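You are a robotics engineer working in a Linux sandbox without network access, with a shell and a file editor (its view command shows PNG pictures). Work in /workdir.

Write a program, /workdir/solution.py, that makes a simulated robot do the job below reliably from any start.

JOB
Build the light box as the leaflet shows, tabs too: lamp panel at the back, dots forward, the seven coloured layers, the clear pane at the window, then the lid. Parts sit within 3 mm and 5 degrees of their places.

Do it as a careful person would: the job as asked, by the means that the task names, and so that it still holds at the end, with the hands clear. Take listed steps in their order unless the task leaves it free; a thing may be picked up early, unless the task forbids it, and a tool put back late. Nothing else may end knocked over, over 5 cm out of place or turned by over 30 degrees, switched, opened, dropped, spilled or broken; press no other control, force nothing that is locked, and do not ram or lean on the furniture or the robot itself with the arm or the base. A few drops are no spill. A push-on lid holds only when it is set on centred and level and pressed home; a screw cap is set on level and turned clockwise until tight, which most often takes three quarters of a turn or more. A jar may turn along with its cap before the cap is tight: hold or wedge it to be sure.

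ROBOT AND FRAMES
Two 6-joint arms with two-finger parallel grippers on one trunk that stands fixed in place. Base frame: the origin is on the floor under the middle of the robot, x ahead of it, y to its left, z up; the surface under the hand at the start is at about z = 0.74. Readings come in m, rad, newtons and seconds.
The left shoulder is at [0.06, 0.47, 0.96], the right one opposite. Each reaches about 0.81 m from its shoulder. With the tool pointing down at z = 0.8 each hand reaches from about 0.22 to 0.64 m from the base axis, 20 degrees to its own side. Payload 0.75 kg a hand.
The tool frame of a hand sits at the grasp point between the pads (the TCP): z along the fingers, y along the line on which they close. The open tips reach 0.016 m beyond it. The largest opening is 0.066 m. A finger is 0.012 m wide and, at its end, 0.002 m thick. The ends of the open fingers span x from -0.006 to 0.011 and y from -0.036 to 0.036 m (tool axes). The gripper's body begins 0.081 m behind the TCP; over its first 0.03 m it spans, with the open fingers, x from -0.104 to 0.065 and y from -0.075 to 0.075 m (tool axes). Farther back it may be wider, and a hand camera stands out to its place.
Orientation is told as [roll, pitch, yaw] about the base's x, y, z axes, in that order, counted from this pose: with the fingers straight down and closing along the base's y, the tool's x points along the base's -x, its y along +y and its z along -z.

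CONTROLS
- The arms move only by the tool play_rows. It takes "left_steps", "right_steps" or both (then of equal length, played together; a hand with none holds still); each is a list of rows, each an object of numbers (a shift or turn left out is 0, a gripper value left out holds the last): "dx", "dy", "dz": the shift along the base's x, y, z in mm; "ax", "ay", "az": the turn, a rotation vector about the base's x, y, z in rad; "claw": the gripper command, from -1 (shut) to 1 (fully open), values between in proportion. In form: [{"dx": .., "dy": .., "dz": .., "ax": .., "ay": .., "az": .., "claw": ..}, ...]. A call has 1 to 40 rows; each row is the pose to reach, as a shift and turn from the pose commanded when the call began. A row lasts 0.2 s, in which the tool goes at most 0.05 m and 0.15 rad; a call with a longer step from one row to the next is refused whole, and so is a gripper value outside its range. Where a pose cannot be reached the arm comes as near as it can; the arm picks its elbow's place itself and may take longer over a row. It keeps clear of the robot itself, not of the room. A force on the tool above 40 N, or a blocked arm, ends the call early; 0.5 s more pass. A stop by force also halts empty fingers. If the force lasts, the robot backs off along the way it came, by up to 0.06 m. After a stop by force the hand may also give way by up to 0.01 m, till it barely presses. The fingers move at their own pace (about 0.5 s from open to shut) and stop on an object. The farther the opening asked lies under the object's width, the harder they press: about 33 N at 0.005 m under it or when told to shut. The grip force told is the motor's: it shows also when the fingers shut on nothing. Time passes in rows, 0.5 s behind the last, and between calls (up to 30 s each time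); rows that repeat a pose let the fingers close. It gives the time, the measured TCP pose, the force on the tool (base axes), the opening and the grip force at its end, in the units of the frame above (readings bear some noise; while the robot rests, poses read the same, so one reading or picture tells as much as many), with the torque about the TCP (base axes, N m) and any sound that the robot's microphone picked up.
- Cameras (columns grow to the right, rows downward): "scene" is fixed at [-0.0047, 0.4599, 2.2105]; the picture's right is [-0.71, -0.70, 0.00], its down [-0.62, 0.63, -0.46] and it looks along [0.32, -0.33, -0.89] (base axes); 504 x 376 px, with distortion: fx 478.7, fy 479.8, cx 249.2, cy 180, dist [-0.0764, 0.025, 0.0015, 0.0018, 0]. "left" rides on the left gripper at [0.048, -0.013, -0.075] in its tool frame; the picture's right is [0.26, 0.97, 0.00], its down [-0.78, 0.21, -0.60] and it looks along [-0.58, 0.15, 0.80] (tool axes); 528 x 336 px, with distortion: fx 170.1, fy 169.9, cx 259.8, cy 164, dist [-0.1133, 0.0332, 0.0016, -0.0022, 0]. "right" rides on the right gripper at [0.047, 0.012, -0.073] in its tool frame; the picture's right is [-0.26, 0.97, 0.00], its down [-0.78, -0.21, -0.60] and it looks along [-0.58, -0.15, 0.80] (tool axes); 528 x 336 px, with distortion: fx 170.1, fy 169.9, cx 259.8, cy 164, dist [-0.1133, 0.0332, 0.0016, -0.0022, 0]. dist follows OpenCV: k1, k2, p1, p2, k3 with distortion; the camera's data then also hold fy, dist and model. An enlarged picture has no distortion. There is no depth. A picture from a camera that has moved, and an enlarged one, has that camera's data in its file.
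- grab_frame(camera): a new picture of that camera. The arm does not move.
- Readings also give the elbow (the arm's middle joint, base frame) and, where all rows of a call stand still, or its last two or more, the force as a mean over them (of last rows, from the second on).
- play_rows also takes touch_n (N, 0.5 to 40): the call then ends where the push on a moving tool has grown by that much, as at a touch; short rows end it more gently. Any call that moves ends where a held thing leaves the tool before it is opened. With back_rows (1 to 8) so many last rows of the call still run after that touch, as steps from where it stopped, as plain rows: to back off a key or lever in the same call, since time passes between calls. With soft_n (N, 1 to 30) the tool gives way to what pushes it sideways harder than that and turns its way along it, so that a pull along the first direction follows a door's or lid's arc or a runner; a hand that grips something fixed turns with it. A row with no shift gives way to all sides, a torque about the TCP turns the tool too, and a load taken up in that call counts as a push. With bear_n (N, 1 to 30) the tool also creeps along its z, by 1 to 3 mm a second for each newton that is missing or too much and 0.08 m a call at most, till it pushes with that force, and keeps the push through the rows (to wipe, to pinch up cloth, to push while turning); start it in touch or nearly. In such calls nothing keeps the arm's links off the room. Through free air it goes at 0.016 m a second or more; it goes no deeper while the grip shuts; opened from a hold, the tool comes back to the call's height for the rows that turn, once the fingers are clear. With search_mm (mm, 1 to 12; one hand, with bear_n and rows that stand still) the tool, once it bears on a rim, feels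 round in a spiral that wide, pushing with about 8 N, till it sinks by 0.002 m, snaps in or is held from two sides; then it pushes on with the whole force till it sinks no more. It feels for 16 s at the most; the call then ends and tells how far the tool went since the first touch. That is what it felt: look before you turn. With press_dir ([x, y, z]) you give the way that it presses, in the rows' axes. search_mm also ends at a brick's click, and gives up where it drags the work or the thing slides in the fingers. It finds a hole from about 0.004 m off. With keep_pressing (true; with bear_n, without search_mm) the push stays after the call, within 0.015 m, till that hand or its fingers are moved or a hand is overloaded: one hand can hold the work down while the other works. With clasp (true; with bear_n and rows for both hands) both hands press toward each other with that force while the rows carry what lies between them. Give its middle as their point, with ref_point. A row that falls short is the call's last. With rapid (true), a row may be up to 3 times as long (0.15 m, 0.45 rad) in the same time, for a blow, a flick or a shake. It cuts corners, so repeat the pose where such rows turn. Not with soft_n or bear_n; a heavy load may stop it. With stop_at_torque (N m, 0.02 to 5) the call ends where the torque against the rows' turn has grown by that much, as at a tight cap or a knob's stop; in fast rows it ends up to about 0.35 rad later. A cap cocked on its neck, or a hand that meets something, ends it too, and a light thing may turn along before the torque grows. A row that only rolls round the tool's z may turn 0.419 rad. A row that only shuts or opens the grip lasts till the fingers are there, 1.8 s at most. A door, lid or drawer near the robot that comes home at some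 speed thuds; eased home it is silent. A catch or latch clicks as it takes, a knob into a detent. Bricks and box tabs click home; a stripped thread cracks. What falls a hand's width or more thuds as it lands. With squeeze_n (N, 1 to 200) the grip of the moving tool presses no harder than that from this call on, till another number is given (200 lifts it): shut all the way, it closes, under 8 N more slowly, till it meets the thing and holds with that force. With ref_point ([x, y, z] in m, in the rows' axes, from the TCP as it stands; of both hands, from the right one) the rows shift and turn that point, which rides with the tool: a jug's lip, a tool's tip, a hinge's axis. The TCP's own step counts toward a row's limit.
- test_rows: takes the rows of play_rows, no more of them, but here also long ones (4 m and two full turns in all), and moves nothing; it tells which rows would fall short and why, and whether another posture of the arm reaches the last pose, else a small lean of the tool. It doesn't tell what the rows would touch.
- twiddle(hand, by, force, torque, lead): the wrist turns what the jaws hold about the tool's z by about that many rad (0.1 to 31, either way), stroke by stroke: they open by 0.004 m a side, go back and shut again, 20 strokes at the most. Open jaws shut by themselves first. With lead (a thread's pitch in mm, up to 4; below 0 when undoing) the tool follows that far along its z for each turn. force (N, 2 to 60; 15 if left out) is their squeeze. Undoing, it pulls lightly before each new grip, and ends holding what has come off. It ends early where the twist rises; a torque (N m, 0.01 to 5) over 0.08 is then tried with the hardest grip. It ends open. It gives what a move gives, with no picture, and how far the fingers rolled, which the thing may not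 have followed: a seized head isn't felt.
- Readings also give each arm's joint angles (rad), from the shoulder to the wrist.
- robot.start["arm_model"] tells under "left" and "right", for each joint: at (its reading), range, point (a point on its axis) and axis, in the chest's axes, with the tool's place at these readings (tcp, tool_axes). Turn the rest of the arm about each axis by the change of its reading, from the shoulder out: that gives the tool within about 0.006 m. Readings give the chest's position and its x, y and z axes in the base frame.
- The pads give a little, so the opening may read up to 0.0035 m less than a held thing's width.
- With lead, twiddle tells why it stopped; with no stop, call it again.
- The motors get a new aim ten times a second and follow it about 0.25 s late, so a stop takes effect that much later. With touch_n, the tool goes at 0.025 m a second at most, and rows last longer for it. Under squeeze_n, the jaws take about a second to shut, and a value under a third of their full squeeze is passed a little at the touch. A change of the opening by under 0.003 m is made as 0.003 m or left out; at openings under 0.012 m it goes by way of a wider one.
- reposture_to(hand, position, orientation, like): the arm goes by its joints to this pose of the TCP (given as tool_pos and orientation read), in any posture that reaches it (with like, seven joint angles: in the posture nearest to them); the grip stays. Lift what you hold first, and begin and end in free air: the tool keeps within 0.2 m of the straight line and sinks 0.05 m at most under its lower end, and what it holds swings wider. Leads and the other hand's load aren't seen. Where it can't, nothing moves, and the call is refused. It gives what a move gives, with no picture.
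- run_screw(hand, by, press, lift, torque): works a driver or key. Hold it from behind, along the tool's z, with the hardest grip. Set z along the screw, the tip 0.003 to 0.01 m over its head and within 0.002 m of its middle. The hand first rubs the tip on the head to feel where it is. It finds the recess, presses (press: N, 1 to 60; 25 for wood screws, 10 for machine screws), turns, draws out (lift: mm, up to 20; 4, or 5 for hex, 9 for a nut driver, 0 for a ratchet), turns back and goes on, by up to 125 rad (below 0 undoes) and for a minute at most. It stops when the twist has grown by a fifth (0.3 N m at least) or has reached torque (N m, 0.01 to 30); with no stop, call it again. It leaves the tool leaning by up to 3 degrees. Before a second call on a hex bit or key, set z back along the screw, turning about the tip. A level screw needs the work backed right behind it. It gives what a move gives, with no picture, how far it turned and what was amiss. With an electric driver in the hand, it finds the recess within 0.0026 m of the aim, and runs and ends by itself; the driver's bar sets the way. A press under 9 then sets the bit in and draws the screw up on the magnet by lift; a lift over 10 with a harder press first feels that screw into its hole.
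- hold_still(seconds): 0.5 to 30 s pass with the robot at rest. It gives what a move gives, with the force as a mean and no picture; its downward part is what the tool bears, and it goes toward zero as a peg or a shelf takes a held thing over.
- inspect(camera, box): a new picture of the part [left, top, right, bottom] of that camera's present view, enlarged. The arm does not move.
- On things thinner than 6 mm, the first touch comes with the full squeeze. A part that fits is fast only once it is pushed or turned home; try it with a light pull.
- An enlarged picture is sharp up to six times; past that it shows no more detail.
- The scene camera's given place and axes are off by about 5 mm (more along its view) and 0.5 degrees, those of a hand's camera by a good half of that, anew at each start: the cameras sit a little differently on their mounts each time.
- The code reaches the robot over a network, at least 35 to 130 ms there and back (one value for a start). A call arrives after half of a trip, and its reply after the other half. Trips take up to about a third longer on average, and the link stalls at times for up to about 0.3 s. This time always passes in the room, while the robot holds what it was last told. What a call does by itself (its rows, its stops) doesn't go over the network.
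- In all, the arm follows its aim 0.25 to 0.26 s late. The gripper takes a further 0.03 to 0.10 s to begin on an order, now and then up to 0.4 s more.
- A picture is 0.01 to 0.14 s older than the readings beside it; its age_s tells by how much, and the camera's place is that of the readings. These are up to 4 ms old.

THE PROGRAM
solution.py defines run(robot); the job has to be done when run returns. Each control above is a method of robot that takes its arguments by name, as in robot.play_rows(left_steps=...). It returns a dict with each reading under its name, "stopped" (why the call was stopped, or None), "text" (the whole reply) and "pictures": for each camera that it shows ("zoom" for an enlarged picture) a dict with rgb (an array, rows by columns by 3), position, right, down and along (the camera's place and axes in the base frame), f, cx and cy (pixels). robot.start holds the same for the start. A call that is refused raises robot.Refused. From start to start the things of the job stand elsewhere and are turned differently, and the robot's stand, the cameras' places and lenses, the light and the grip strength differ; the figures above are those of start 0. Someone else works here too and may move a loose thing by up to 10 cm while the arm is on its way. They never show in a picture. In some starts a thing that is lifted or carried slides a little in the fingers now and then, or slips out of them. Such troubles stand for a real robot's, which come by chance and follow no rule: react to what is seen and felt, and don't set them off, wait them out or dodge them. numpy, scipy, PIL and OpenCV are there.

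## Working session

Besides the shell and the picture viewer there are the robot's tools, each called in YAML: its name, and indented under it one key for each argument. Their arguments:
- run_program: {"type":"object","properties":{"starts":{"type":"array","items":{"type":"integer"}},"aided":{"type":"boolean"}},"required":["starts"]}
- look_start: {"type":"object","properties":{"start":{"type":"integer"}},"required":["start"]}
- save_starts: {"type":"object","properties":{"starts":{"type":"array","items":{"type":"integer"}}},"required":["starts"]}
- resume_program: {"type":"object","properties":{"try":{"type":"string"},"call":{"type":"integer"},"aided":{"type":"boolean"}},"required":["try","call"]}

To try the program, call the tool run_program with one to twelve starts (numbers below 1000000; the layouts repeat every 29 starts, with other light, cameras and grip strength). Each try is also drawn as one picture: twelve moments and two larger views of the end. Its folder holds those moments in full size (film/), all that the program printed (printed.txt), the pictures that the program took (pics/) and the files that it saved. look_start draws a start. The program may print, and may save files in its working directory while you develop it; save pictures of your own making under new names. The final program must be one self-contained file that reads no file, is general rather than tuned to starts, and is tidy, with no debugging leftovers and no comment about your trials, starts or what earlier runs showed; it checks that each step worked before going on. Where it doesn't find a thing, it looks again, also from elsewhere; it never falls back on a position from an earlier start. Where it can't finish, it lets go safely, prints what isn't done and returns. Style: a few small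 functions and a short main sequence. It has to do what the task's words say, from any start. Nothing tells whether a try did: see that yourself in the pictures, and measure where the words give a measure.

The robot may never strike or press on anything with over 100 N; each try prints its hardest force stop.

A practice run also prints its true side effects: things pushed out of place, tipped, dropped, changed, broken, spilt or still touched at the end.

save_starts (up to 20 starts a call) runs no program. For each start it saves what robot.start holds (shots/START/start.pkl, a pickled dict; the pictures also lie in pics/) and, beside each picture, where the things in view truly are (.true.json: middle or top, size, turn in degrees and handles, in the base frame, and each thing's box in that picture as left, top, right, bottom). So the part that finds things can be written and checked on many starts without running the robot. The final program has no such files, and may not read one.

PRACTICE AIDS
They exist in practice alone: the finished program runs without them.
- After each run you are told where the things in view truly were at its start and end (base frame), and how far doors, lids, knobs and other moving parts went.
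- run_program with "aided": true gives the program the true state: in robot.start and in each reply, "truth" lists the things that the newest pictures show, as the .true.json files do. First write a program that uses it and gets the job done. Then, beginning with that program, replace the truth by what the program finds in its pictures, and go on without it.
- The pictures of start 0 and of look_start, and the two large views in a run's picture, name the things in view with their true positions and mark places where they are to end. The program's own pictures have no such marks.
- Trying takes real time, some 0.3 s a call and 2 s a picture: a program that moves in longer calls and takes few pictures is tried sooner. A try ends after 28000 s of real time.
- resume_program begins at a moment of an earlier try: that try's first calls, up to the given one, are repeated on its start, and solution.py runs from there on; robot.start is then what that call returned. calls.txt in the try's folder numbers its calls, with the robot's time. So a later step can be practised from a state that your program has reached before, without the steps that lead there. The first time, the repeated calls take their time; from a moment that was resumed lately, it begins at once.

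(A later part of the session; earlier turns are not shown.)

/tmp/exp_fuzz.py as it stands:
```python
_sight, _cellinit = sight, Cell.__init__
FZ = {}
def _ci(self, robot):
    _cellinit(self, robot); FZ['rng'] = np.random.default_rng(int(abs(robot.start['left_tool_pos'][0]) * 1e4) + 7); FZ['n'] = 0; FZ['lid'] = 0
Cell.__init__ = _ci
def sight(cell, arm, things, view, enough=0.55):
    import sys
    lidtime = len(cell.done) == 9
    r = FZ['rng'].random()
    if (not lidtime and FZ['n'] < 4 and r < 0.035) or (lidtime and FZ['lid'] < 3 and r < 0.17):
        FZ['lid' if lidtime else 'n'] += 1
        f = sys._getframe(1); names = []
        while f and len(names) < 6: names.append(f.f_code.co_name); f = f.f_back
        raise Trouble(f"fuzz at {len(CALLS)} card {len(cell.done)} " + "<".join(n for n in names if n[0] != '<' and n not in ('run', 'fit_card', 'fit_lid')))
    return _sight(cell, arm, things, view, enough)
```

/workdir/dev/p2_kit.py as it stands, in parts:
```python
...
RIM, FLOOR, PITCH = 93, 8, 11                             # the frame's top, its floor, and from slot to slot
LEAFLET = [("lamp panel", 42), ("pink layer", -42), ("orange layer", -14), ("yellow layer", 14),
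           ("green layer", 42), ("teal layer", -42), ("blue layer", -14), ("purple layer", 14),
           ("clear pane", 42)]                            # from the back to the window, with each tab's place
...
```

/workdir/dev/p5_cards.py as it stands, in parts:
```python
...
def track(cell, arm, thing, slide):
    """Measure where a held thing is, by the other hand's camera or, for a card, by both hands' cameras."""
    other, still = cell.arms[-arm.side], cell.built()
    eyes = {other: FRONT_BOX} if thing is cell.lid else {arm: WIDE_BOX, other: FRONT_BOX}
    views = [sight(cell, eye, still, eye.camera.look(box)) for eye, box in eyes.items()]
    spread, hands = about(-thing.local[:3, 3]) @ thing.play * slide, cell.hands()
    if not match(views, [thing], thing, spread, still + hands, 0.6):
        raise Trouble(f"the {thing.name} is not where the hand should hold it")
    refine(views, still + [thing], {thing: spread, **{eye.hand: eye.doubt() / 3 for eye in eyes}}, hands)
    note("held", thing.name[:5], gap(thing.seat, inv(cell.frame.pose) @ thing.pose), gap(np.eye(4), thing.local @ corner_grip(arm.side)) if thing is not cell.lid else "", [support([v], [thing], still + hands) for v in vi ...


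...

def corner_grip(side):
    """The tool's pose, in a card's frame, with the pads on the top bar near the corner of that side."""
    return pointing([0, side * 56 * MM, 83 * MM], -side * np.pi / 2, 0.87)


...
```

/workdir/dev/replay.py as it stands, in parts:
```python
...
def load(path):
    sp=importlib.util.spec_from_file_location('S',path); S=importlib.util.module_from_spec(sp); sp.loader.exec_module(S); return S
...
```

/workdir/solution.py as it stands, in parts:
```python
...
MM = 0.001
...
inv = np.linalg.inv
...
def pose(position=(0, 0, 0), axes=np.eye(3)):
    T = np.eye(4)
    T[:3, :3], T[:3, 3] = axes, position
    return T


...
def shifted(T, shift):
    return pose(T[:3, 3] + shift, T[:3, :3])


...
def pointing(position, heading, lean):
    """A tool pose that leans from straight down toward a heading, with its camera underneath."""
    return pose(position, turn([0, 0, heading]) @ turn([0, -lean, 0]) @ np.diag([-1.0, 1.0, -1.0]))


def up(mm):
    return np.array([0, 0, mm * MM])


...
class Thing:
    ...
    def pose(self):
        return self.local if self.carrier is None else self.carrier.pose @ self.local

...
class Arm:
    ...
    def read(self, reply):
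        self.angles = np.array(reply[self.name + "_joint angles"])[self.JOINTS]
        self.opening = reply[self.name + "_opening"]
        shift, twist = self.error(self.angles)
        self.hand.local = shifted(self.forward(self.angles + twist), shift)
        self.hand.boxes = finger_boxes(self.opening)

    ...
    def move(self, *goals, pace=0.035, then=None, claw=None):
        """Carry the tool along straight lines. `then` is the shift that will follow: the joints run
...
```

```bash
cd /workdir; cat > /tmp/slipview.py <<'E'
import pickle,sys,numpy as np
run,name,a,b=sys.argv[1],sys.argv[2],int(sys.argv[3]),int(sys.argv[4])
st,C=pickle.load(open(f'/workdir/runs/{run}/log.pkl','rb'))
for i,(n,k,r) in enumerate(C,1):
    if a<=i<=b and n=='play_rows':
        h='left' if 'left_steps' in k else 'right'
        T=[t for t in r.get('truth') or [] if name in t['name']]
        s=f"{np.round(np.array(T[0]['centre'])*1000)} tilt {T[0].get('tilt')}" if T else ''
        print(i,h,len(k[h+'_steps']),f"t {r['t']:.1f}",np.round(np.array(r[h+'_tool_pos'])*1000),'open',r[h+'_opening'],'F',r[h+'_grip_force'],r['stopped'],s)
E
python /tmp/slipview.py 048_start306 orange 106 114; ls -d runs/049* runs/05[0-5]*; for r in runs/049* runs/05[0-4]*; do echo $r; python /tmp/slipview.py $(basename $r) orange 1 6; done; echo; python /tmp/slipview.py 056_start116 yellow 112 120;  python /tmp/slipview.py 057_start212 yellow 119 125; python /tmp/slipview.py 057_start212 teal 189 195;  python /tmp/slipview.py 045_start213 yellow 120 126; python /tmp/slipview.py 045_start214 teal 201 207
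```

```text
106 left 2 t 132.4 [525. 302. 821.] open 0.0217 F 0.2 None [530. 235. 801.] tilt 0
108 left 3 t 134.1 [526. 302. 821.] open 0.001 F 28.9 None [531. 235. 802.] tilt 0
109 left 5 t 135.7 [526. 302. 851.] open 0.0013 F 28.5 None [530. 241. 813.] tilt 10
110 left 6 t 137.4 [529. 301. 999.] open 0.0013 F 29.0 None [530. 241. 961.] tilt 10
111 right 2 t 138.4 [350. -11. 962.] open 0.066 F 0.1 None [531. 241. 961.] tilt 10
112 left 6 t 140.1 [ 513.  139. 1004.] open 0.0013 F 28.5 None [515.  80. 964.] tilt 10
runs/049_start306
runs/050_start306
runs/051_start306
runs/052_start306
runs/053_start306
runs/054_start306
runs/055_start215
runs/049_start306
runs/050_start306
runs/051_start306
runs/052_start306
runs/053_start306
runs/054_start306

112 left 4 t 142.2 [566. 283. 828.] open 0.0216 F 0.1 None [570. 235. 801.] tilt 0
114 left 3 t 143.9 [567. 283. 828.] open 0.0007 F 26.6 None [571. 235. 801.] tilt 1
115 left 5 t 145.4 [566. 284. 856.] open 0.001 F 27.0 None [569. 240. 821.] tilt 9
116 left 6 t 147.2 [ 570.  286. 1002.] open 0.001 F 27.0 None [571. 241. 968.] tilt 10
117 right 2 t 148.2 [352.   1. 970.] open 0.0658 F 0.0 None [571. 240. 968.] tilt 10
118 left 6 t 149.9 [ 500.  129. 1004.] open 0.001 F 27.1 None [503.  84. 968.] tilt 13
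120 left 3 t 156.5 [569. 289. 830.] open 0.0008 F 25.9 None [569. 235. 801.] tilt 0
121 left 5 t 158.1 [570. 289. 860.] open 0.0009 F 25.6 None [570. 239. 823.] tilt 9
122 left 6 t 160.0 [ 559.  287. 1005.] open 0.0009 F 25.4 None [559. 238. 967.] tilt 9
123 right 2 t 161.0 [344.  13. 977.] open 0.0655 F 0.1 None [558. 237. 968.] tilt 9
124 left 6 t 162.9 [ 504.  131. 1014.] open 0.0009 F 25.9 None [504.  81. 976.] tilt 9
190 left 3 t 247.3 [450. 290. 830.] open 0.0008 F 26.4 None [450. 235. 802.] tilt 0
191 left 5 t 248.9 [449. 290. 859.] open 0.0009 F 25.8 None [450. 241. 818.] tilt 10
192 left 6 t 250.8 [ 438.  290. 1006.] open 0.0009 F 26.0 None [440. 241. 965.] tilt 11
193 right 22 t 255.8 [335.  17. 973.] open 0.066 F 0.1 None [441. 241. 966.] tilt 11
194 left 6 t 257.7 [ 487.  137. 1006.] open 0.0009 F 25.6 None [487.  89. 964.] tilt 11
121 left 3 t 156.6 [575. 303. 835.] open 0.0008 F 33.1 None [570. 235. 802.] tilt 0
122 left 5 t 158.2 [576. 305. 866.] open 0.0011 F 33.4 None [571. 241. 814.] tilt 9
123 left 6 t 160.0 [ 575.  303. 1014.] open 0.0011 F 33.1 None [572. 239. 963.] tilt 9
124 right 2 t 161.0 [351.  -7. 969.] open 0.0659 F 0.2 None [572. 239. 964.] tilt 9
125 left 6 t 162.8 [ 504.  145. 1015.] open 0.0011 F 33.0 None [501.  80. 965.] tilt 9
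202 left 3 t 254.2 [454. 305. 830.] open 0.001 F 32.5 None [450. 235. 802.] tilt 0
203 left 5 t 255.8 [455. 304. 862.] open 0.001 F 32.8 None [451. 237. 820.] tilt 8
204 left 6 t 257.6 [ 454.  301. 1014.] open 0.001 F 32.8 None [451. 235. 971.] tilt 8
205 right 22 t 262.6 [332.  15. 972.] open 0.066 F 0.1 None [452. 235. 973.] tilt 8
206 left 6 t 264.4 [ 486.  144. 1008.] open 0.001 F 33.9 None [482.  80. 963.] tilt 9Traceback (most recent call last):
  File "/tmp/slipview.py", line 3, in <module>
    st,C=pickle.load(open(f'/workdir/runs/{run}/log.pkl','rb'))
                     ~~~~^^^^^^^^^^^^^^^^^^^^^^^^^^^^^^^^^^^^^
FileNotFoundError: [Errno 2] No such file or directory: '/workdir/runs/049_start306/log.pkl'
Traceback (most recent call last):
  File "/tmp/slipview.py", line 3, in <module>
    st,C=pickle.load(open(f'/workdir/runs/{run}/log.pkl','rb'))
                     ~~~~^^^^^^^^^^^^^^^^^^^^^^^^^^^^^^^^^^^^^
FileNotFoundError: [Errno 2] No such file or directory: '/workdir/runs/050_start306/log.pkl'
Traceback (most recent call last):
  File "/tmp/slipview.py", line 3, in <module>
    st,C=pickle.load(open(f'/workdir/runs/{run}/log.pkl','rb'))
                     ~~~~^^^^^^^^^^^^^^^^^^^^^^^^^^^^^^^^^^^^^
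FileNotFoundError: [Errno 2] No such file or directory: '/workdir/runs/051_start306/log.pkl'
Traceback (most recent call last):
  File "/tmp/slipview.py", line 3, in <module>
    st,C=pickle.load(open(f'/workdir/runs/{run}/log.pkl','rb'))
                     ~~~~^^^^^^^^^^^^^^^^^^^^^^^^^^^^^^^^^^^^^
FileNotFoundError: [Errno 2] No such file or directory: '/workdir/runs/052_start306/log.pkl'
Traceback (most recent call last):
  File "/tmp/slipview.py", line 3, in <module>
    st,C=pickle.load(open(f'/workdir/runs/{run}/log.pkl','rb'))
                     ~~~~^^^^^^^^^^^^^^^^^^^^^^^^^^^^^^^^^^^^^
FileNotFoundError: [Errno 2] No such file or directory: '/workdir/runs/053_start306/log.pkl'
Traceback (most recent call last):
  File "/tmp/slipview.py", line 3, in <module>
    st,C=pickle.load(open(f'/workdir/runs/{run}/log.pkl','rb'))
                     ~~~~^^^^^^^^^^^^^^^^^^^^^^^^^^^^^^^^^^^^^
FileNotFoundError: [Errno 2] No such file or directory: '/workdir/runs/054_start306/log.pkl'
```

```bash
cd /workdir; grep -h "take" runs/057*/notes.txt | awk '{print $3, $NF}' | sort | awk '{a[$1]=a[$1]" "$2} END{for(k in a) print k,a[k]}'; grep -n "corner_grip" dev/p[1-467]*.py /tmp/exp_swing.py /tmp/exp_fuzz.py dev/wrap.py dev/replay.py; cat dev/build.sh dev/final.sh; diff dev/clean.py /tmp/dev_bak_1930/clean.py; cat /tmp/exp_swing.py
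```

```text
yello  0.6 0.6 0.6 0.7 0.8 0.8 1.0 1.0
purpl  0.6 0.7 0.7 0.8 0.8 0.9 1.0
lid  20.5 20.5 20.6 20.6 20.6 20.8 20.9
pink  0.6 0.6 0.7 0.7 0.8 0.8 0.9 1.0
clear  0.8 0.8 0.9 1.0 1.0 1.0 1.0 1.1
lamp  0.8 0.8 0.8 0.9 0.9 1.0 1.0 1.0
orang  0.6 0.6 0.6 0.7 0.8 0.8 1.0 1.3
teal  0.6 0.6 0.6 0.7 0.8 0.8 1.0 1.0
green  0.6 0.7 0.7 0.8 0.9 1.0 1.1 1.3
blue  0.6 0.6 0.7 0.7 0.8 0.8 1.0
#!/bin/bash
# usage: build.sh 'python lines to append'
cd /workdir; cat dev/p1_geom.py dev/p2_sight.py dev/p2_kit.py dev/p3_arm.py dev/p4_survey.py dev/p5_cards.py $(ls dev/p6*.py dev/p7*.py 2>/dev/null) > dev/clean.py
(cat dev/clean.py; echo "VERBOSE=True; NCARDS=9"; echo "$1"; cat dev/wrap.py) > solution.py
#!/bin/bash
# writes the final solution.py: the parts without the development notes
cd /workdir; cat dev/p1_geom.py dev/p2_sight.py dev/p2_kit.py dev/p3_arm.py dev/p4_survey.py dev/p5_cards.py dev/p6_lid.py dev/p7_main.py | grep -v '^ *note(' > solution.py
python -c "import solution; print('ok')"
379c379
<         self.tab, self.seat = tab, pose(np.array([(4 - LEAFLET.index((name, tab))) * PITCH, 0, FLOOR]) * MM)
---
>         self.seat = pose(np.array([(4 - LEAFLET.index((name, tab))) * PITCH, 0, FLOOR]) * MM)
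782d781
<     note('take', thing.name[:5], arm.opening * 1000)
870,871c869,870
<     """The tool's pose, in a card's frame, with the pads on the top bar near the corner of that side."""
<     return pointing([0, side * 56 * MM, 83 * MM], -side * np.pi / 2, 0.87)
---
>     """The tool's pose, in a card's frame, with the fingertips on the top corner of that side."""
>     return pointing([0, side * 65 * MM, 80 * MM], -side * np.pi / 2, 0.87)
910c909
<     arm.move(shifted(arm.hand.pose, [-0.012, 0, 0.145]))
---
>     arm.move(shifted(arm.hand.pose, up(148)))
980c979
<     """Lead the card into its slot as far as the fingers clear the rim and the tabs; it slides the rest of the way."""
---
>     """Lead the card into its slot and down as far as the fingers clear the rim; it slides the rest of the way."""
985,986c984
<     beside_tab = cell.done and cell.done[-1].tab * arm.side > 30
<     arm.move(cell.frame.pose @ shifted(card.seat, up(40 if beside_tab else 25)) @ inv(card.local), pace=0.006)
---
>     arm.move(cell.frame.pose @ shifted(card.seat, up(27)) @ inv(card.local), pace=0.006)
_take = take
SW = {}
def take(arm, thing, width):
    if not SW:
        r = np.random.default_rng(int(abs(arm.robot.start['left_tool_pos'][0]) * 1e4) + 3)
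        SW.update({k: (r.uniform(0.1, 0.35 if k in ('lamp', 'yellow') else 0.6), r.choice([0, 3, 6, 8])) for k in 'lamp pink orange yellow green teal blue purple clear'.split()}, x=0)
    k = thing.name.split()[0]
    if thing.carrier is None and k in SW:
        a, b = SW.pop(k); note("INDUCE", k, float(a), float(b))
        arm.move(back(arm.hand.pose @ pose(axes=turn([0, -a, 0])), b), pace=0.01)
    _take(arm, thing, width)
```

```bash
cd /workdir; python - <<'E'
import re
p='dev/p2_kit.py'; s=open(p).read()
s=s.replace('''        self.tab, self.seat = tab, pose(np.array([(4 - LEAFLET.index((name, tab))) * PITCH, 0, FLOOR]) * MM)
''','''        slot = LEAFLET.index((name, tab))
        self.seat = pose(np.array([(4 - slot) * PITCH, 0, FLOOR]) * MM)
        self.tab_behind = LEAFLET[slot - 1][1] if slot else 0
''')
open(p,'w').write(s)
p='dev/p5_cards.py'; s=open(p).read()
s=s.replace('''def corner_grip(side):
    """The tool's pose, in a card's frame, with the pads on the top bar near the corner of that side."""
    return pointing([0, side * 56 * MM, 83 * MM], -side * np.pi / 2, 0.87)
''','''def corner_grip(card, side):
    """The tool's pose, in the card's frame, with the pads on the top bar near the corner of that side.
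    Where the tab of the card behind leaves the fingers no more room, they take the very corner."""
    y, z = (65, 80) if card.tab_behind * side > 30 else (56, 83)
    return pointing([0, side * y * MM, z * MM], -side * np.pi / 2, 0.87)
''')
s=s.replace("thing.local @ corner_grip(arm.side)","thing.local @ corner_grip(thing, arm.side)")
s=re.sub(r"corner_grip\((arm|card|other)\.side\)",r"corner_grip(card, \1.side)",s)
s=s.replace('''    beside_tab = cell.done and cell.done[-1].tab * arm.side > 30
    arm.move(cell.frame.pose @ shifted(card.seat, up(40 if beside_tab else 25)) @ inv(card.local), pace=0.006)
''','''    arm.move(cell.frame.pose @ shifted(card.seat, up(27)) @ inv(card.local), pace=0.006)
''')
s=s.replace('''"""Lead the card into its slot as far as the fingers clear the rim and the tabs; it slides the rest of the way."""''','''"""Lead the card into its slot and down as far as the fingers clear the rim; it slides the rest of the way."""''')
open(p,'w').write(s)
E
grep -n "corner_grip" dev/p5_cards.py | grep -v "note(" ; dev/final.sh; awk 'length>120' solution.py; dev/build.sh "VERBOSE=False"; python -c "import solution"
```

```text
95:def corner_grip(card, side):
120:        return nudge(card.pose, gap(card.pose, np.eye(4)) * [0, 0, 0, 0.6, 0.6, 0]) @ corner_grip(card, arm.side)
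143:    miss = gap(np.eye(4), card.local @ corner_grip(card, card.side))
151:        card.local = pose(up(np.clip(25 * angle, 0, 12)), turn([0, angle, 0])) @ inv(corner_grip(card, card.side))
161:    other, proper = cell.arms[-arm.side], inv(corner_grip(card, arm.side))
163:    arm.move(cell.frame.pose @ shifted(card.seat, [0, arm.side * 0.05, 0.175]) @ corner_grip(card, arm.side))
185:        return leaning(card.pose @ corner_grip(card, other.side), 0.65, 1.1)
ok
```

run_program:
  starts: [208,306,212,214,215,24,260,261]
  aided: true

```text
start 208: the program ran to its end; ended at 581 s after 433 calls; force stops 0; side effects: none; picture: runs/058_start208/film.png
truly, at the start (base frame, m): clear pane middle [0.432, -0.175, 0.801], turned -90.0 degrees; purple landscape layer middle [0.492, 0.235, 0.801], turned -90.0 degrees; blue landscape layer middle [0.465, -0.175, 0.801], turned -90.0 degrees; teal landscape layer middle [0.452, 0.235, 0.801], turned -90.0 degrees; green landscape layer middle [0.502, -0.175, 0.801], turned -90.0 degrees; yellow landscape layer middle [0.572, 0.235, 0.801], turned -90.0 degrees; orange landscape layer middle [0.532, 0.235, 0.801], turned -90.0 degrees; pink landscape layer middle [0.537, -0.175, 0.801], turned -90.0 degrees; white lamp panel middle [0.612, 0.235, 0.801], turned -90.0 degrees; wooden light box lid middle [0.665, -0.102, 0.776], turned 34.0 degrees; white light box frame middle [0.495, 0.03, 0.794], turned -90.0 degrees; slate project board middle [0.565, 0.03, 0.755], turned -90.0 degrees
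truly, at the end (base frame, m): clear pane middle [0.451, 0.03, 0.809], turned -90.0 degrees; purple landscape layer middle [0.461, 0.029, 0.809], turned -90.0 degrees; blue landscape layer middle [0.473, 0.031, 0.809], turned -90.0 degrees; teal landscape layer middle [0.484, 0.03, 0.809], turned -90.0 degrees; green landscape layer middle [0.495, 0.03, 0.809], turned -90.0 degrees; yellow landscape layer middle [0.506, 0.03, 0.809], turned -90.0 degrees; orange landscape layer middle [0.516, 0.03, 0.809], turned -90.0 degrees; white lamp panel middle [0.539, 0.03, 0.809], turned -90.0 degrees; wooden light box lid middle [0.494, 0.029, 0.861], turned 90.0 degrees
366 STOPPED stopped in row 5 (right hand): the held thing left the tool; the commanded pose is now the measured one
Trouble: the right arm was stopped: stopped in row 5 (right hand): the held thing left the tool; the commanded pose is now the measured one
The light box is built.
cpu 59 t 581.0 calls 433 pics 175

start 306: the program ran to its end; ended at 499 s after 380 calls; force stops 0; side effects: none; picture: runs/058_start306/film.png
truly, at the start (base frame, m): clear pane middle [0.432, -0.175, 0.801], turned -90.0 degrees; purple landscape layer middle [0.492, 0.235, 0.801], turned -90.0 degrees; blue landscape layer middle [0.465, -0.175, 0.801], turned -90.0 degrees; teal landscape layer middle [0.452, 0.235, 0.801], turned -90.0 degrees; green landscape layer middle [0.502, -0.175, 0.801], turned -90.0 degrees; yellow landscape layer middle [0.572, 0.235, 0.801], turned -90.0 degrees; orange landscape layer middle [0.532, 0.235, 0.801], turned -90.0 degrees; pink landscape layer middle [0.537, -0.175, 0.801], turned -90.0 degrees; white lamp panel middle [0.612, 0.235, 0.801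], turned -90.0 degrees; wooden light box lid middle [0.667, -0.171, 0.776], turned -63.0 degrees; white light box frame middle [0.495, 0.03, 0.794], turned -90.0 degrees; slate project board middle [0.565, 0.03, 0.755], turned -90.0 degrees; teal box lid flap middle [0.6, 0.914, 0.741], turned to 0.0 degrees (shut 90.0, open 0.0)
truly, at the end (base frame, m): clear pane middle [0.451, 0.03, 0.809], turned -90.0 degrees; purple landscape layer middle [0.462, 0.03, 0.809], turned -90.0 degrees; teal landscape layer middle [0.484, 0.03, 0.809], turned -90.0 degrees; yellow landscape layer middle [0.506, 0.03, 0.809], turned -90.0 degrees; orange landscape layer middle [0.517, 0.03, 0.809], turned -90.0 degrees; wooden light box lid middle [0.495, 0.03, 0.861], turned -90.0 degrees
truly, parts that move: teal box lid flap turns from 90 (shut) to 0 (open) degrees: 0 at the start, 0 to 0 on the way, 0 at the end
Trouble: the green layer is not where the hand should hold it
The light box is built.
cpu 54 t 499.4 calls 380 pics 156

start 212: the program ran to its end; ended at 625 s after 453 calls; force stops 0; side effects: none; picture: runs/058_start212/film.png
truly, at the start (base frame, m): clear pane middle [0.432, -0.175, 0.801], turned -90.0 degrees; purple landscape layer middle [0.492, 0.235, 0.801], turned -90.0 degrees; blue landscape layer middle [0.465, -0.175, 0.801], turned -90.0 degrees; teal landscape layer middle [0.452, 0.235, 0.801], turned -90.0 degrees; green landscape layer middle [0.502, -0.175, 0.801], turned -90.0 degrees; yellow landscape layer middle [0.572, 0.235, 0.801], turned -90.0 degrees; orange landscape layer middle [0.532, 0.235, 0.801], turned -90.0 degrees; pink landscape layer middle [0.537, -0.175, 0.801], turned -90.0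 degrees; white lamp panel middle [0.612, 0.235, 0.801], turned -90.0 degrees; wooden light box lid middle [0.623, -0.169, 0.776], turned -81.0 degrees; white light box frame middle [0.495, 0.03, 0.794], turned -90.0 degrees; slate project board middle [0.565, 0.03, 0.755], turned -90.0 degrees
truly, at the end (base frame, m): clear pane middle [0.451, 0.03, 0.809], turned -90.0 degrees; purple landscape layer middle [0.462, 0.03, 0.809], turned -90.0 degrees; teal landscape layer middle [0.484, 0.03, 0.809], turned -90.0 degrees; yellow landscape layer middle [0.505, 0.03, 0.809], turned -90.0 degrees; orange landscape layer middle [0.517, 0.03, 0.809], turned -90.0 degrees; white lamp panel middle [0.54, 0.03, 0.809], turned -90.0 degrees; wooden light box lid middle [0.495, 0.029, 0.861], turned -90.0 degrees
Trouble: the fingers missed the pink layer
The light box is built.
cpu 63 t 625.3 calls 453 pics 193

start 214: the program ran to its end; ended at 608 s after 473 calls; force stops 0; side effects: none; picture: runs/058_start214/film.png
truly, at the start (base frame, m): clear pane middle [0.432, -0.175, 0.801], turned -90.0 degrees; purple landscape layer middle [0.492, 0.235, 0.801], turned -90.0 degrees; blue landscape layer middle [0.465, -0.175, 0.801], turned -90.0 degrees; teal landscape layer middle [0.452, 0.235, 0.801], turned -90.0 degrees; green landscape layer middle [0.502, -0.175, 0.801], turned -90.0 degrees; yellow landscape layer middle [0.572, 0.235, 0.801], turned -90.0 degrees; orange landscape layer middle [0.532, 0.235, 0.801], turned -90.0 degrees; pink landscape layer middle [0.537, -0.175, 0.801], turned -90.0 degrees; white lamp panel middle [0.612, 0.235, 0.801], turned -90.0 degrees; wooden light box lid middle [0.66, -0.16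, 0.776], turned 137.0 degrees; white light box frame middle [0.495, 0.03, 0.794], turned -90.0 degrees; teal box lid flap middle [0.6, 0.914, 0.741], turned to 0.0 degrees (shut 90.0, open 0.0); teal box right lid wing middle [0.501, 1.005, 0.741], turned to 0.0 degrees (shut 90.0, open 0.0)
truly, at the end (base frame, m): clear pane middle [0.432, -0.175, 0.801], turned -90.0 degrees; purple landscape layer middle [0.464, 0.031, 0.864], turned -90.0 degrees; blue landscape layer middle [0.473, 0.029, 0.809], turned -90.0 degrees; teal landscape layer middle [0.485, 0.03, 0.809], turned -90.0 degrees; green landscape layer middle [0.496, 0.029, 0.809], turned -90.0 degrees; yellow landscape layer middle [0.506, 0.03, 0.809], turned -90.0 degrees; orange landscape layer middle [0.518, 0.03, 0.809], turned -90.0 degrees; pink landscape layer middle [0.529, 0.029, 0.809], turned -90.0 degrees; white lamp panel middle [0.539, 0.029, 0.809], turned -90.0 degrees; wooden light box lid middle [0.66, -0.16, 0.776], turned 137.0 degrees
truly, parts that move: teal box lid flap turns from 90 (shut) to 0 (open) degrees: 0 at the start, 0 to 0 on the way, 0 at the end; teal box right lid wing turns from 90 (shut) to 0 (open) degrees: 0 at the start, 0 to 0 on the way, 0 at the end
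Trouble: the purple layer does not sit in its place
Trouble: the purple layer does not sit in its place
Trouble: the purple layer does not sit in its place
Trouble: the purple layer does not sit in its place
Trouble: the purple layer does not sit in its place
Trouble: the purple layer does not sit in its place
Trouble: the purple layer does not sit in its place
Trouble: the purple layer does not sit in its place
Trouble: the purple layer does not sit in its place
Trouble: the purple layer does not sit in its place
Not in place: purple layer, clear pane, lid
cpu 67 t 608.3 calls 473 pics 207

start 215: the program ran to its end; ended at 508 s after 352 calls; force stops 0; side effects: none; picture: runs/058_start215/film.png
truly, at the start (base frame, m): clear pane middle [0.432, -0.175, 0.801], turned -90.0 degrees; purple landscape layer middle [0.492, 0.235, 0.801], turned -90.0 degrees; blue landscape layer middle [0.465, -0.175, 0.801], turned -90.0 degrees; teal landscape layer middle [0.452, 0.235, 0.801], turned -90.0 degrees; green landscape layer middle [0.502, -0.175, 0.801], turned -90.0 degrees; yellow landscape layer middle [0.572, 0.235, 0.801], turned -90.0 degrees; orange landscape layer middle [0.532, 0.235, 0.801], turned -90.0 degrees; pink landscape layer middle [0.537, -0.175, 0.801], turned -90.0 degrees; white lamp panel middle [0.612, 0.235, 0.801], turned -90.0 degrees; wooden light box lid middle [0.633, -0.085, 0.776], turned 88.0 degrees; white light box frame middle [0.495, 0.03, 0.794], turned -90.0 degrees; teal box lid flap middle [0.6, 0.914, 0.741], turned to 0.0 degrees (shut 90.0, open 0.0)
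truly, at the end (base frame, m): clear pane middle [0.451, 0.03, 0.809], turned -90.0 degrees; purple landscape layer middle [0.462, 0.03, 0.809], turned -90.0 degrees; teal landscape layer middle [0.484, 0.03, 0.809], turned -90.0 degrees; wooden light box lid middle [0.495, 0.03, 0.861], turned 89.0 degrees
truly, parts that move: teal box lid flap turns from 90 (shut) to 0 (open) degrees: 0 at the start, 0 to 0 on the way, 0 at the end
The light box is built.
cpu 54 t 507.7 calls 352 pics 145

start 24: the program ran to its end; ended at 496 s after 379 calls; force stops 0; side effects: none; picture: runs/058_start24/film.png
truly, at the start (base frame, m): clear pane middle [0.432, -0.175, 0.801], turned -90.0 degrees; purple landscape layer middle [0.492, 0.235, 0.801], turned -90.0 degrees; blue landscape layer middle [0.465, -0.175, 0.801], turned -90.0 degrees; teal landscape layer middle [0.452, 0.235, 0.801], turned -90.0 degrees; green landscape layer middle [0.502, -0.175, 0.801], turned -90.0 degrees; yellow landscape layer middle [0.572, 0.235, 0.801], turned -90.0 degrees; orange landscape layer middle [0.532, 0.235, 0.801], turned -90.0 degrees; pink landscape layer middle [0.537, -0.175, 0.801], turned -90.0 degrees; white lamp panel middle [0.612, 0.235, 0.801], turned -90.0 degrees; wooden light box lid middle [0.665, -0.161, 0.776], turned 123.0 degrees; white light box frame middle [0.495, 0.03, 0.794], turned -90.0 degrees; teal box lid flap middle [0.6, 0.914, 0.741], turned to 0.0 degrees (shut 90.0, open 0.0); slate project board middle [0.565, 0.03, 0.755], turned -90.0 degrees
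truly, at the end (base frame, m): clear pane middle [0.451, 0.03, 0.809], turned -90.0 degrees; purple landscape layer middle [0.462, 0.03, 0.809], turned -90.0 degrees; teal landscape layer middle [0.484, 0.03, 0.809], turned -90.0 degrees; wooden light box lid middle [0.496, 0.031, 0.861], turned 90.0 degrees
truly, parts that move: teal box lid flap turns from 90 (shut) to 0 (open) degrees: 0 at the start, 0 to 0 on the way, 0 at the end
The light box is built.
cpu 58 t 496.2 calls 379 pics 163

start 260: the program ran to its end; ended at 508 s after 380 calls; force stops 0; side effects: none; picture: runs/058_start260/film.png
truly, at the start (base frame, m): clear pane middle [0.432, -0.175, 0.801], turned -90.0 degrees; purple landscape layer middle [0.492, 0.235, 0.801], turned -90.0 degrees; blue landscape layer middle [0.465, -0.175, 0.801], turned -90.0 degrees; teal landscape layer middle [0.452, 0.235, 0.801], turned -90.0 degrees; green landscape layer middle [0.502, -0.175, 0.801], turned -90.0 degrees; yellow landscape layer middle [0.572, 0.235, 0.801], turned -90.0 degrees; orange landscape layer middle [0.532, 0.235, 0.801], turned -90.0 degrees; pink landscape layer middle [0.537, -0.175, 0.801], turned -90.0 degrees; white lamp panel middle [0.612, 0.235, 0.801], turned -90.0 degrees; wooden light box lid middle [0.668, -0.156, 0.776], turned 95.0 degrees; white light box frame middle [0.495, 0.03, 0.794], turned -90.0 degrees; slate project board middle [0.565, 0.03, 0.755], turned -90.0 degrees
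truly, at the end (base frame, m): clear pane middle [0.451, 0.03, 0.809], turned -90.0 degrees; purple landscape layer middle [0.461, 0.03, 0.809], turned -90.0 degrees; teal landscape layer middle [0.484, 0.03, 0.809], turned -90.0 degrees; orange landscape layer middle [0.517, 0.03, 0.809], turned -90.0 degrees; wooden light box lid middle [0.494, 0.03, 0.861], turned 90.0 degrees
Trouble: the right camera does not show the lid where it should be
The light box is built.
cpu 55 t 508.2 calls 380 pics 159

start 261: the program ran to its end; ended at 482 s after 346 calls; force stops 0; side effects: none; picture: runs/058_start261/film.png
truly, at the start (base frame, m): clear pane middle [0.432, -0.175, 0.801], turned -90.0 degrees; purple landscape layer middle [0.492, 0.235, 0.801], turned -90.0 degrees; blue landscape layer middle [0.465, -0.175, 0.801], turned -90.0 degrees; teal landscape layer middle [0.452, 0.235, 0.801], turned -90.0 degrees; green landscape layer middle [0.502, -0.175, 0.801], turned -90.0 degrees; yellow landscape layer middle [0.572, 0.235, 0.801], turned -90.0 degrees; orange landscape layer middle [0.532, 0.235, 0.801], turned -90.0 degrees; pink landscape layer middle [0.537, -0.175, 0.801], turned -90.0 degrees; white lamp panel middle [0.612, 0.235, 0.801], turned -90.0 degrees; wooden light box lid middle [0.66, -0.15, 0.776], turned 75.0 degrees; white light box frame middle [0.495, 0.03, 0.794], turned -90.0 degrees; slate project board middle [0.565, 0.03, 0.755], turned -90.0 degrees; teal box right lid wing middle [0.501, 1.005, 0.741], turned to 0.0 degrees (shut 90.0, open 0.0); teal box lid flap middle [0.6, 0.914, 0.741], turned to 0.0 degrees (shut 90.0, open 0.0)
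truly, at the end (base frame, m): clear pane middle [0.451, 0.029, 0.809], turned -90.0 degrees; purple landscape layer middle [0.461, 0.03, 0.809], turned -90.0 degrees; teal landscape layer middle [0.484, 0.03, 0.809], turned -90.0 degrees; orange landscape layer middle [0.517, 0.03, 0.809], turned -90.0 degrees; wooden light box lid middle [0.495, 0.03, 0.861], turned 90.0 degrees
truly, parts that move: teal box right lid wing turns from 90 (shut) to 0 (open) degrees: 0 at the start, 0 to 0 on the way, 0 at the end; teal box lid flap turns from 90 (shut) to 0 (open) degrees: 0 at the start, 0 to 0 on the way, 0 at the end
The light box is built.
cpu 53 t 482.2 calls 346 pics 142
```

```bash
cd /workdir; grep -n "purp" runs/058_start214/notes.txt | sed -n 3,14p | cut -c1-200; grep -n "CAUGHT\|TROUBLE" runs/058_start214/notes.txt | head -4; n=$(grep "take purpl" runs/058_start214/notes.txt | head -1 | sed 's/\[\([0-9]*\)\].*/\1/'); python /tmp/slipview.py 058_start214 purple $n $((n+34)); echo; grep -B8 -A3 "TROUBLE" runs/058_start208/notes.txt | cut -c1-200; python /tmp/slipview.py 058_start208 lid 358 368; echo; grep -B6 -A3 "TROUBLE" runs/058_start306/notes.txt | cut -c1-200; echo; grep -B9 -A1 "TROUBLE" runs/058_start212/notes.txt | cut -c1-200; echo;  grep -B6 -A1 "TROUBLE" runs/058_start260/notes.txt | cut -c1-200
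```

```text
113:[257] swings purpl [ 0.4 -0.3  0.1 -3.   3.6  0.4] [1.0, 1.0, 1.0, 0.38, 0.42, 0.46, 0.24, 0.36, 0.28, 0.28]
114:[257] grip purpl False [ 0.4 -0.3  0.1 -3.   3.6  0.4] [1.0]
115:[261] held purpl [ -1.2   9.9 127.9   6.6   0.5  -4.5] [-0.   0.2  0.8  4.4  8.1  0.3] [0.88, 0.94] [0.88, 0.87]
116:[265] held purpl [ 0.3  0.3 93.8 -4.4 -3.2 -1.7] [ 0.1  0.2  0.2  4.6  9.8 -1.6] [0.55, 0.96] [0.87, 0.87]
117:[268] held purpl [-0.5  0.6 74.8 -1.1 -1.  -0.9] [0.2 0.2 0.4 3.1 9.8 0.1] [0.73, 0.97] [0.86, 0.87]
119:[278]   poor purple layer 1 [ 0.1  0.1  7.8 -2.8  0.9 -0. ] 0.57
120:[278]   poor purple layer 1 [ 0.2  0.2  7.8 -3.8  0.8 -0.2] 0.6
122:[278] TROUBLE the purple layer does not sit in its place
133:[299] TROUBLE the purple layer does not sit in its place
144:[321] TROUBLE the purple layer does not sit in its place
155:[342] TROUBLE the purple layer does not sit in its place
165:[363]   poor purple layer 1 [ 0.1  0.1 -1.3 -4.1  0.3  0.4] 0.45
122:[278] TROUBLE the purple layer does not sit in its place
133:[299] TROUBLE the purple layer does not sit in its place
144:[321] TROUBLE the purple layer does not sit in its place
155:[342] TROUBLE the purple layer does not sit in its place
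251 left 3 t 333.8 [496. 295. 833.] open 0.0007 F 32.8 None [492. 235. 801.] tilt 2
252 left 5 t 335.4 [495. 295. 864.] open 0.0007 F 33.8 None [491. 235. 832.] tilt 2
253 left 6 t 337.2 [ 482.  294. 1011.] open 0.0007 F 32.6 None [479. 236. 977.] tilt 2
254 right 27 t 343.3 [331.  14. 969.] open 0.0657 F 0.0 None [479. 236. 980.] tilt 1
255 left 6 t 345.1 [ 464.  136. 1015.] open 0.0007 F 33.0 None [461.  79. 981.] tilt 1
258 right 2 t 347.2 [344.   7. 972.] open 0.0657 F 0.0 None [462.  79. 981.] tilt 1
259 left 3 t 348.4 [465.  98. 970.] open 0.0007 F 32.6 None [461.  39. 937.] tilt 0
262 left 4 t 350.8 [466.  89. 950.] open 0.0007 F 33.3 None [462.  31. 917.] tilt 0
263 left 8 t 353.0 [466.  89. 935.] open 0.0007 F 32.8 None [462.  31. 903.] tilt 0
266 left 6 t 355.6 [466.  90. 917.] open 0.0007 F 33.1 None [462.  31. 884.] tilt 0
269 left 10 t 359.0 [471.  90. 894.] open 0.001 F 32.6 None [465.  32. 864.] tilt 5
270 left 3 t 360.9 [470.  90. 894.] open 0.0099 F 0.1 None [464.  31. 864.] tilt 4
271 left 5 t 362.4 [468. 115. 907.] open 0.0099 F 0.1 None [464.  31. 864.] tilt 4
272 left 4 t 363.9 [469. 140. 970.] open 0.0099 F 0.1 None [464.  31. 864.] tilt 4
273 right 2 t 365.0 [340.  10. 971.] open 0.0657 F 0.1 None [464.  31. 864.] tilt 4
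275 right 4 t 366.7 [ 339.   10. 1013.] open 0.0657 F 0.0 None [464.  31. 864.] tilt 4
276 right 14 t 370.1 [ 296. -414. 1020.] open 0.0657 F 0.1 None [464.  31. 864.] tilt 4
277 left 24 t 375.5 [347.  47. 986.] open 0.066 F 0.0 None [464.  31. 864.] tilt 4
279 left 3 t 377.1 [ 347.   47. 1002.] open 0.066 F 0.1 None [464.  31. 864.] tilt 4
280 left 12 t 380.3 [ 301.  417. 1019.] open 0.066 F 0.0 None [464.  31. 864.] tilt 4
281 left 2 t 381.3 [ 300.  419. 1006.] open 0.066 F 0.0 None [464.  31. 864.] tilt 4
283 right 2 t 382.5 [ 298. -413. 1006.] open 0.0657 F 0.2 None [464.  31. 864.] tilt 4
284 right 2 t 383.5 [ 300. -420. 1012.] open 0.0657 F 0.0 None [464.  31. 864.] tilt 4

[344] seated True [-0.  -0.1  0.   1.4 -0.6  0.3] 0.74 [0.1 0.1 0.1]
[354] find lid 0.73/0.83 0.71/0.84 0.66/0.53
[354]   at [ 668.  -103.8  747.7   -0.    -0.  -974.2]
[356] ease 0.45
[362] knob [ 0.4 -3.1 -1.8 -3.7 -1.9  3.5]
[363] take lid 20.6
[364] eases 0.66
[366] STOPPED stopped in row 5 (right hand): the held thing left the tool; the commanded pose is now the measured one
[366] TROUBLE the right arm was stopped: stopped in row 5 (right hand): the held thing left the tool; the commanded pose is now the measured one
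[370] calib left [-0.   0.   0.1] 0.94
[374] calib right [ 0. -0. -0.] 1.0
[375] find frame 1.04/0.88 0.91/0.41 0.85/0.42
359 right 4 t 476.0 [ 642. -106.  826.] open 0.0429 F 0.0 None [ 665. -102.  776.] tilt 0
361 right 5 t 477.7 [ 661. -106.  808.] open 0.0429 F 0.1 None [ 665. -102.  776.] tilt 0
363 right 3 t 479.2 [ 661. -104.  808.] open 0.0206 F 32.9 None [ 665. -104.  776.] tilt 0
364 right 5 t 480.8 [ 651. -106.  845.] open 0.0206 F 32.8 None [ 656. -106.  814.] tilt 1
365 left 24 t 486.1 [424. 208. 950.] open 0.0654 F 0.2 None [ 655. -106.  815.] tilt 1
366 right 14 t 488.0 [ 625. -105.  980.] open 0.0 F 24.7 stopped in row 5 (right hand): the held thing left the tool; the commanded pose is now the measured one [ 642. -112.  776.] tilt 0
367 left 6 t 489.7 [ 419.  205. 1023.] open 0.0654 F 0.0 None [ 642. -112.  776.] tilt 0
368 left 21 t 494.5 [ 298.  413. 1014.] open 0.0654 F 0.0 None [ 642. -112.  776.] tilt 0

[157]   poor green layer 1 [ -8.    4.9  17.3   8.1 -77.   23.1] 0.43
[157]   poor green layer 1 [ -7.3   4.8  18.   25.1 -31.1  24.8] 0.44
[157]   poor green layer 2.5 [-10.5   0.7  19.3  61.5 -56.   46.7] 0.38
[157]   poor green layer 2.5 [-10.6   1.   19.6  68.1 -58.2  62.6] 0.38
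[157]   poor green layer 6 [ -20.    -1.9   60.8   36.6 -239.5  -29.3] 0.43
[157]   poor green layer 6 [ -21.3    2.5   65.6   37.9 -262.2    1.4] 0.28
[157] TROUBLE the green layer is not where the hand should hold it
[161] calib left [ 0.  0. -0.] 0.96
[164] find frame 1.13/0.88 0.90/0.32 0.86/0.30
[164]   at [495.   30.  748.1  -1.1  -3.3  -4.7]

[70] near pink  [  1.   -2.4  13.1   9.  887.9   3.6] [-0.2 -2.  -0.7] 0.97
[72] near pink  [  0.9  -2.5  13.4   8.6 888.5   4.4] [ 1.3  2.2 -0.8] 0.89
[73] take pink  0.9
[79] near pink  [   3.7    0.4    4.1  -23.6 -648.6  -13.7] [-144.6   24.8  -35.3] 0.97
[82] near pink  [   3.3    1.     2.9  -40.  -662.5  -15. ] [ -2.8 -23.1  31.1] 0.75
[84] near pink  [   2.4    1.2    2.2  -39.8 -665.8  -13.5] [ -2.1 -13.   22.1] 0.77
[86] near pink  [   1.3    1.2    1.3  -41.9 -661.3  -11.9] [-0.3  0.9  1.4] 0.84
[88] near pink  [   0.9    1.4    1.1  -41.7 -660.9  -12.3] [ 2.9 -3.5 -4. ] 0.92
[89] take pink  0.0
[90] TROUBLE the fingers missed the pink layer
[96] calib right [-0. -0.  0.] 1.0

[329]   poor right hand 1 [ 14.5  -5.3  -1.   17.8 -21.4 -35.7] 0.32
[329]   poor right hand 1 [ 14.8  -6.7  -1.3  15.1 -18.  -36.7] 0.34
[329]   poor right hand 2.5 [ 12.8  -1.4  -1.2 -26.8 -58.8  17.6] 0.14
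[329]   poor right hand 2.5 [ 16.4  -3.6  -4.2 -39.3 -70.5  22.9] 0.24
[329]   poor right hand 6 [ -53.5  -10.7  -17.9 -139.1  239.1  102.6] 0.16
[329]   poor right hand 6 [ -57.9   -4.7  -18.1 -101.9  258.    86. ] 0.08
[329] TROUBLE the right camera does not show the lid where it should be
[332] calib left [ 0. -0. -0.] 1.0
```

```bash
cd /workdir; sed -n 118,122p runs/058_start214/notes.txt | cut -c1-200; python - <<'E'
import pickle,numpy as np
st,C=pickle.load(open('/workdir/runs/058_start214/log.pkl','rb'))
for i in (263,266,269,270,271,274):
    n,k,r=C[i-1]
    print(i,n,r.get('left_tool_pos'),r.get('left_orientation'),r.get('left_ft_force'),r.get('left_wrist_torque'),r.get('left_joint angles'))
    for t in r.get('truth') or []:
        if any(a in t['name'] for a in('purple','frame','blue')): print('    ',{a:b for a,b in t.items() if a not in('box','size','handles')})
n,k,r=C[268]
for row in k['left_steps']: print({a:round(b,3) for a,b in row.items()})
print(r['text'][:600])
E
cat dev/pics.py | head -30; python dev/pics.py 058_start214 267 268 274 278
```

```text
[274] seated True [-0.1  0.   7.1 -1.9  3.4  0.1] 0.73 [0.1 0.  7.2]
[278]   poor purple layer 1 [ 0.1  0.1  7.8 -2.8  0.9 -0. ] 0.57
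[278]   poor purple layer 1 [ 0.2  0.2  7.8 -3.8  0.8 -0.2] 0.6
[278] seated True [ -0.1   0.1 -21.6  -1.8  -2.7  -1. ] 0.76 [ 0.1  0.1 21.7]
[278] TROUBLE the purple layer does not sit in its place
263 play_rows [0.466, 0.0894, 0.9352] [0.061, -0.892, -1.604] [2.0, -1.3, 3.8] [0.13, -0.01, -0.11] [0.513, 0.482, 0.0, 1.567, 1.063, 0.857, -1.703]
     {'name': 'purple landscape layer', 'centre': [0.462, 0.031, 0.903], 'yaw': -90.0, 'tilt': 0, 'foot_top_z': [0.849, 0.957]}
     {'name': 'blue landscape layer', 'centre': [0.473, 0.03, 0.809], 'yaw': -90.0, 'tilt': 0, 'foot_top_z': [0.756, 0.863]}
     {'name': 'white light box frame', 'centre': [0.495, 0.03, 0.794], 'yaw': -90.0, 'tilt': 0, 'foot_top_z': [0.748, 0.841]}
266 play_rows [0.4656, 0.09, 0.9166] [0.054, -0.888, -1.597] [2.4, -0.8, 4.2] [-0.02, 0.1, -0.16] [0.513, 0.51, 0.0, 1.587, 1.094, 0.836, -1.752]
     {'name': 'purple landscape layer', 'centre': [0.462, 0.031, 0.884], 'yaw': -90.0, 'tilt': 0, 'foot_top_z': [0.831, 0.938]}
     {'name': 'blue landscape layer', 'centre': [0.473, 0.03, 0.809], 'yaw': -90.0, 'tilt': 0, 'foot_top_z': [0.756, 0.863]}
     {'name': 'white light box frame', 'centre': [0.495, 0.03, 0.794], 'yaw': -90.0, 'tilt': 0, 'foot_top_z': [0.748, 0.841]}
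269 play_rows [0.471, 0.0899, 0.8937] [0.082, -0.925, -1.612] [-12.9, 15.1, 26.1] [-0.31, 0.43, -0.38] [0.503, 0.56, 0.0, 1.607, 1.21, 0.808, -1.892]
     {'name': 'purple landscape layer', 'centre': [0.465, 0.032, 0.864], 'yaw': -90.0, 'tilt': 5, 'foot_top_z': [0.807, 0.921]}
     {'name': 'blue landscape layer', 'centre': [0.473, 0.03, 0.809], 'yaw': -90.0, 'tilt': 0, 'foot_top_z': [0.756, 0.863]}
     {'name': 'white light box frame', 'centre': [0.495, 0.03, 0.794], 'yaw': -90.0, 'tilt': 0, 'foot_top_z': [0.748, 0.841]}
270 play_rows [0.4695, 0.0899, 0.894] [0.079, -0.927, -1.618] [-4.8, 1.5, 0.4] [-0.04, -0.1, 0.26] [0.503, 0.56, 0.0, 1.609, 1.21, 0.815, -1.895]
     {'name': 'purple landscape layer', 'centre': [0.464, 0.031, 0.864], 'yaw': -90.0, 'tilt': 4, 'foot_top_z': [0.807, 0.92]}
     {'name': 'blue landscape layer', 'centre': [0.473, 0.029, 0.809], 'yaw': -90.0, 'tilt': 0, 'foot_top_z': [0.756, 0.863]}
     {'name': 'white light box frame', 'centre': [0.495, 0.029, 0.794], 'yaw': -90.0, 'tilt': 0, 'foot_top_z': [0.748, 0.841]}
271 play_rows [0.4681, 0.115, 0.9068] [0.103, -0.948, -1.639] [11.4, -6.0, -5.1] [-0.02, -0.1, 0.24] [0.45, 0.501, 0.0, 1.677, 1.232, 0.852, -1.96]
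     {'name': 'purple landscape layer', 'centre': [0.464, 0.031, 0.864], 'yaw': -90.0, 'tilt': 4, 'foot_top_z': [0.807, 0.92]}
     {'name': 'blue landscape layer', 'centre': [0.473, 0.029, 0.809], 'yaw': -90.0, 'tilt': 0, 'foot_top_z': [0.756, 0.863]}
     {'name': 'white light box frame', 'centre': [0.495, 0.029, 0.794], 'yaw': -90.0, 'tilt': 0, 'foot_top_z': [0.748, 0.841]}
274 inspect None None None None None
     {'name': 'purple landscape layer', 'centre': [0.464, 0.031, 0.864], 'yaw': -90.0, 'tilt': 4, 'foot_top_z': [0.807, 0.92]}
     {'name': 'blue landscape layer', 'centre': [0.473, 0.029, 0.809], 'yaw': -90.0, 'tilt': 0, 'foot_top_z': [0.756, 0.863]}
     {'name': 'white light box frame', 'centre': [0.495, 0.029, 0.794], 'yaw': -90.0, 'tilt': 0, 'foot_top_z': [0.748, 0.841]}
{'dx': -0.034, 'dy': 0.519, 'dz': -5.359, 'ax': -0.001, 'ay': 0.001, 'az': -0.0}
{'dx': 0.103, 'dy': 0.595, 'dz': -10.763, 'ax': -0.001, 'ay': 0.001, 'az': -0.0}
{'dx': 0.075, 'dy': 0.496, 'dz': -16.168, 'ax': -0.0, 'ay': 0.001, 'az': -0.001}
{'dx': -0.118, 'dy': 0.223, 'dz': -21.572, 'ax': 0.0, 'ay': 0.001, 'az': -0.001}
{'dx': -0.086, 'dy': 0.187, 'dz': -26.976, 'ax': 0.001, 'ay': 0.001, 'az': -0.001}
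{'dx': -0.034, 'dy': 0.172, 'dz': -32.38, 'ax': 0.002, 'ay': 0.002, 'az': -0.001}
{'dx': 0.017, 'dy': 0.156, 'dz': -37.784, 'ax': 0.003, 'ay': 0.002, 'az': -0.001}
{'dx': 0.069, 'dy': 0.141, 'dz': -43.187, 'ax': 0.004, 'ay': 0.002, 'az': -0.0}
{'dx': 0.121, 'dy': 0.126, 'dz': -48.591, 'ax': 0.005, 'ay': 0.002, 'az': 0.0}
{'dx': 0.121, 'dy': 0.126, 'dz': -48.591, 'ax': 0.005, 'ay': 0.002, 'az': 0.0}
t: 359.0
left_tool_pos: [0.471, 0.0899, 0.8937]
left_orientation: [0.082, -0.925, -1.612]
left_ft_force: [-12.9, 15.1, 26.1]
left_wrist_torque: [-0.31, 0.43, -0.38]
left_opening: 0.001
left_grip_force: 32.6
left_joint angles: [0.503, 0.56, 0.0, 1.607, 1.21, 0.808, -1.892]
left_elbow: [0.244, 0.3689, 1.1821]
right_tool_pos: [0.3447, 0.0076, 0.9726]
right_orientation: [-0.012, -0.901, 0.126]
right_ft_force: [-1.6, -5.7, 1.0]
right_wrist_torque: [0.14, 0.08, 0.07]
right_opening: 0.0657
right_grip_force: 0.1
right_joint angles: [1.297, 0.496, 0.0, 1.412, -0.977, 1.068, 1.604]
right_elbow: [0.1129,
"""pics.py RUN call[:x0,y0,x1,y1] ... -> /tmp/a.png"""
import sys,glob,cv2,numpy as np,os,pickle; sys.path.insert(0,'/workdir/dev')
from sheet import sheet
d=glob.glob(f'/workdir/runs/{sys.argv[1]}*')[0]
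st,C=pickle.load(open(d+'/log.pkl','rb'))
files=sorted((f for f in glob.glob(d+'/pics/*.png') if '/000_' not in f),key=lambda f:int(os.path.basename(f).split('_')[0]))
at={}
for i,c in enumerate(C):
    for p in c[2]['pictures']: at[i+1]=files.pop(0)
ims=[]
for a in sys.argv[2:]:
    n,*box=a.split(':'); im=cv2.imread(at[int(n)])
    if box: x0,y0,x1,y1=map(int,box[0].split(',')); im=im[y0:y1,x0:x1]
    ims.append(np.uint8(255*(im/255.)**.7))
n=len(ims); sheet(ims,2 if n<5 else 3,size=(760,482) if n<5 else (600,381),labels=sys.argv[2:])
```

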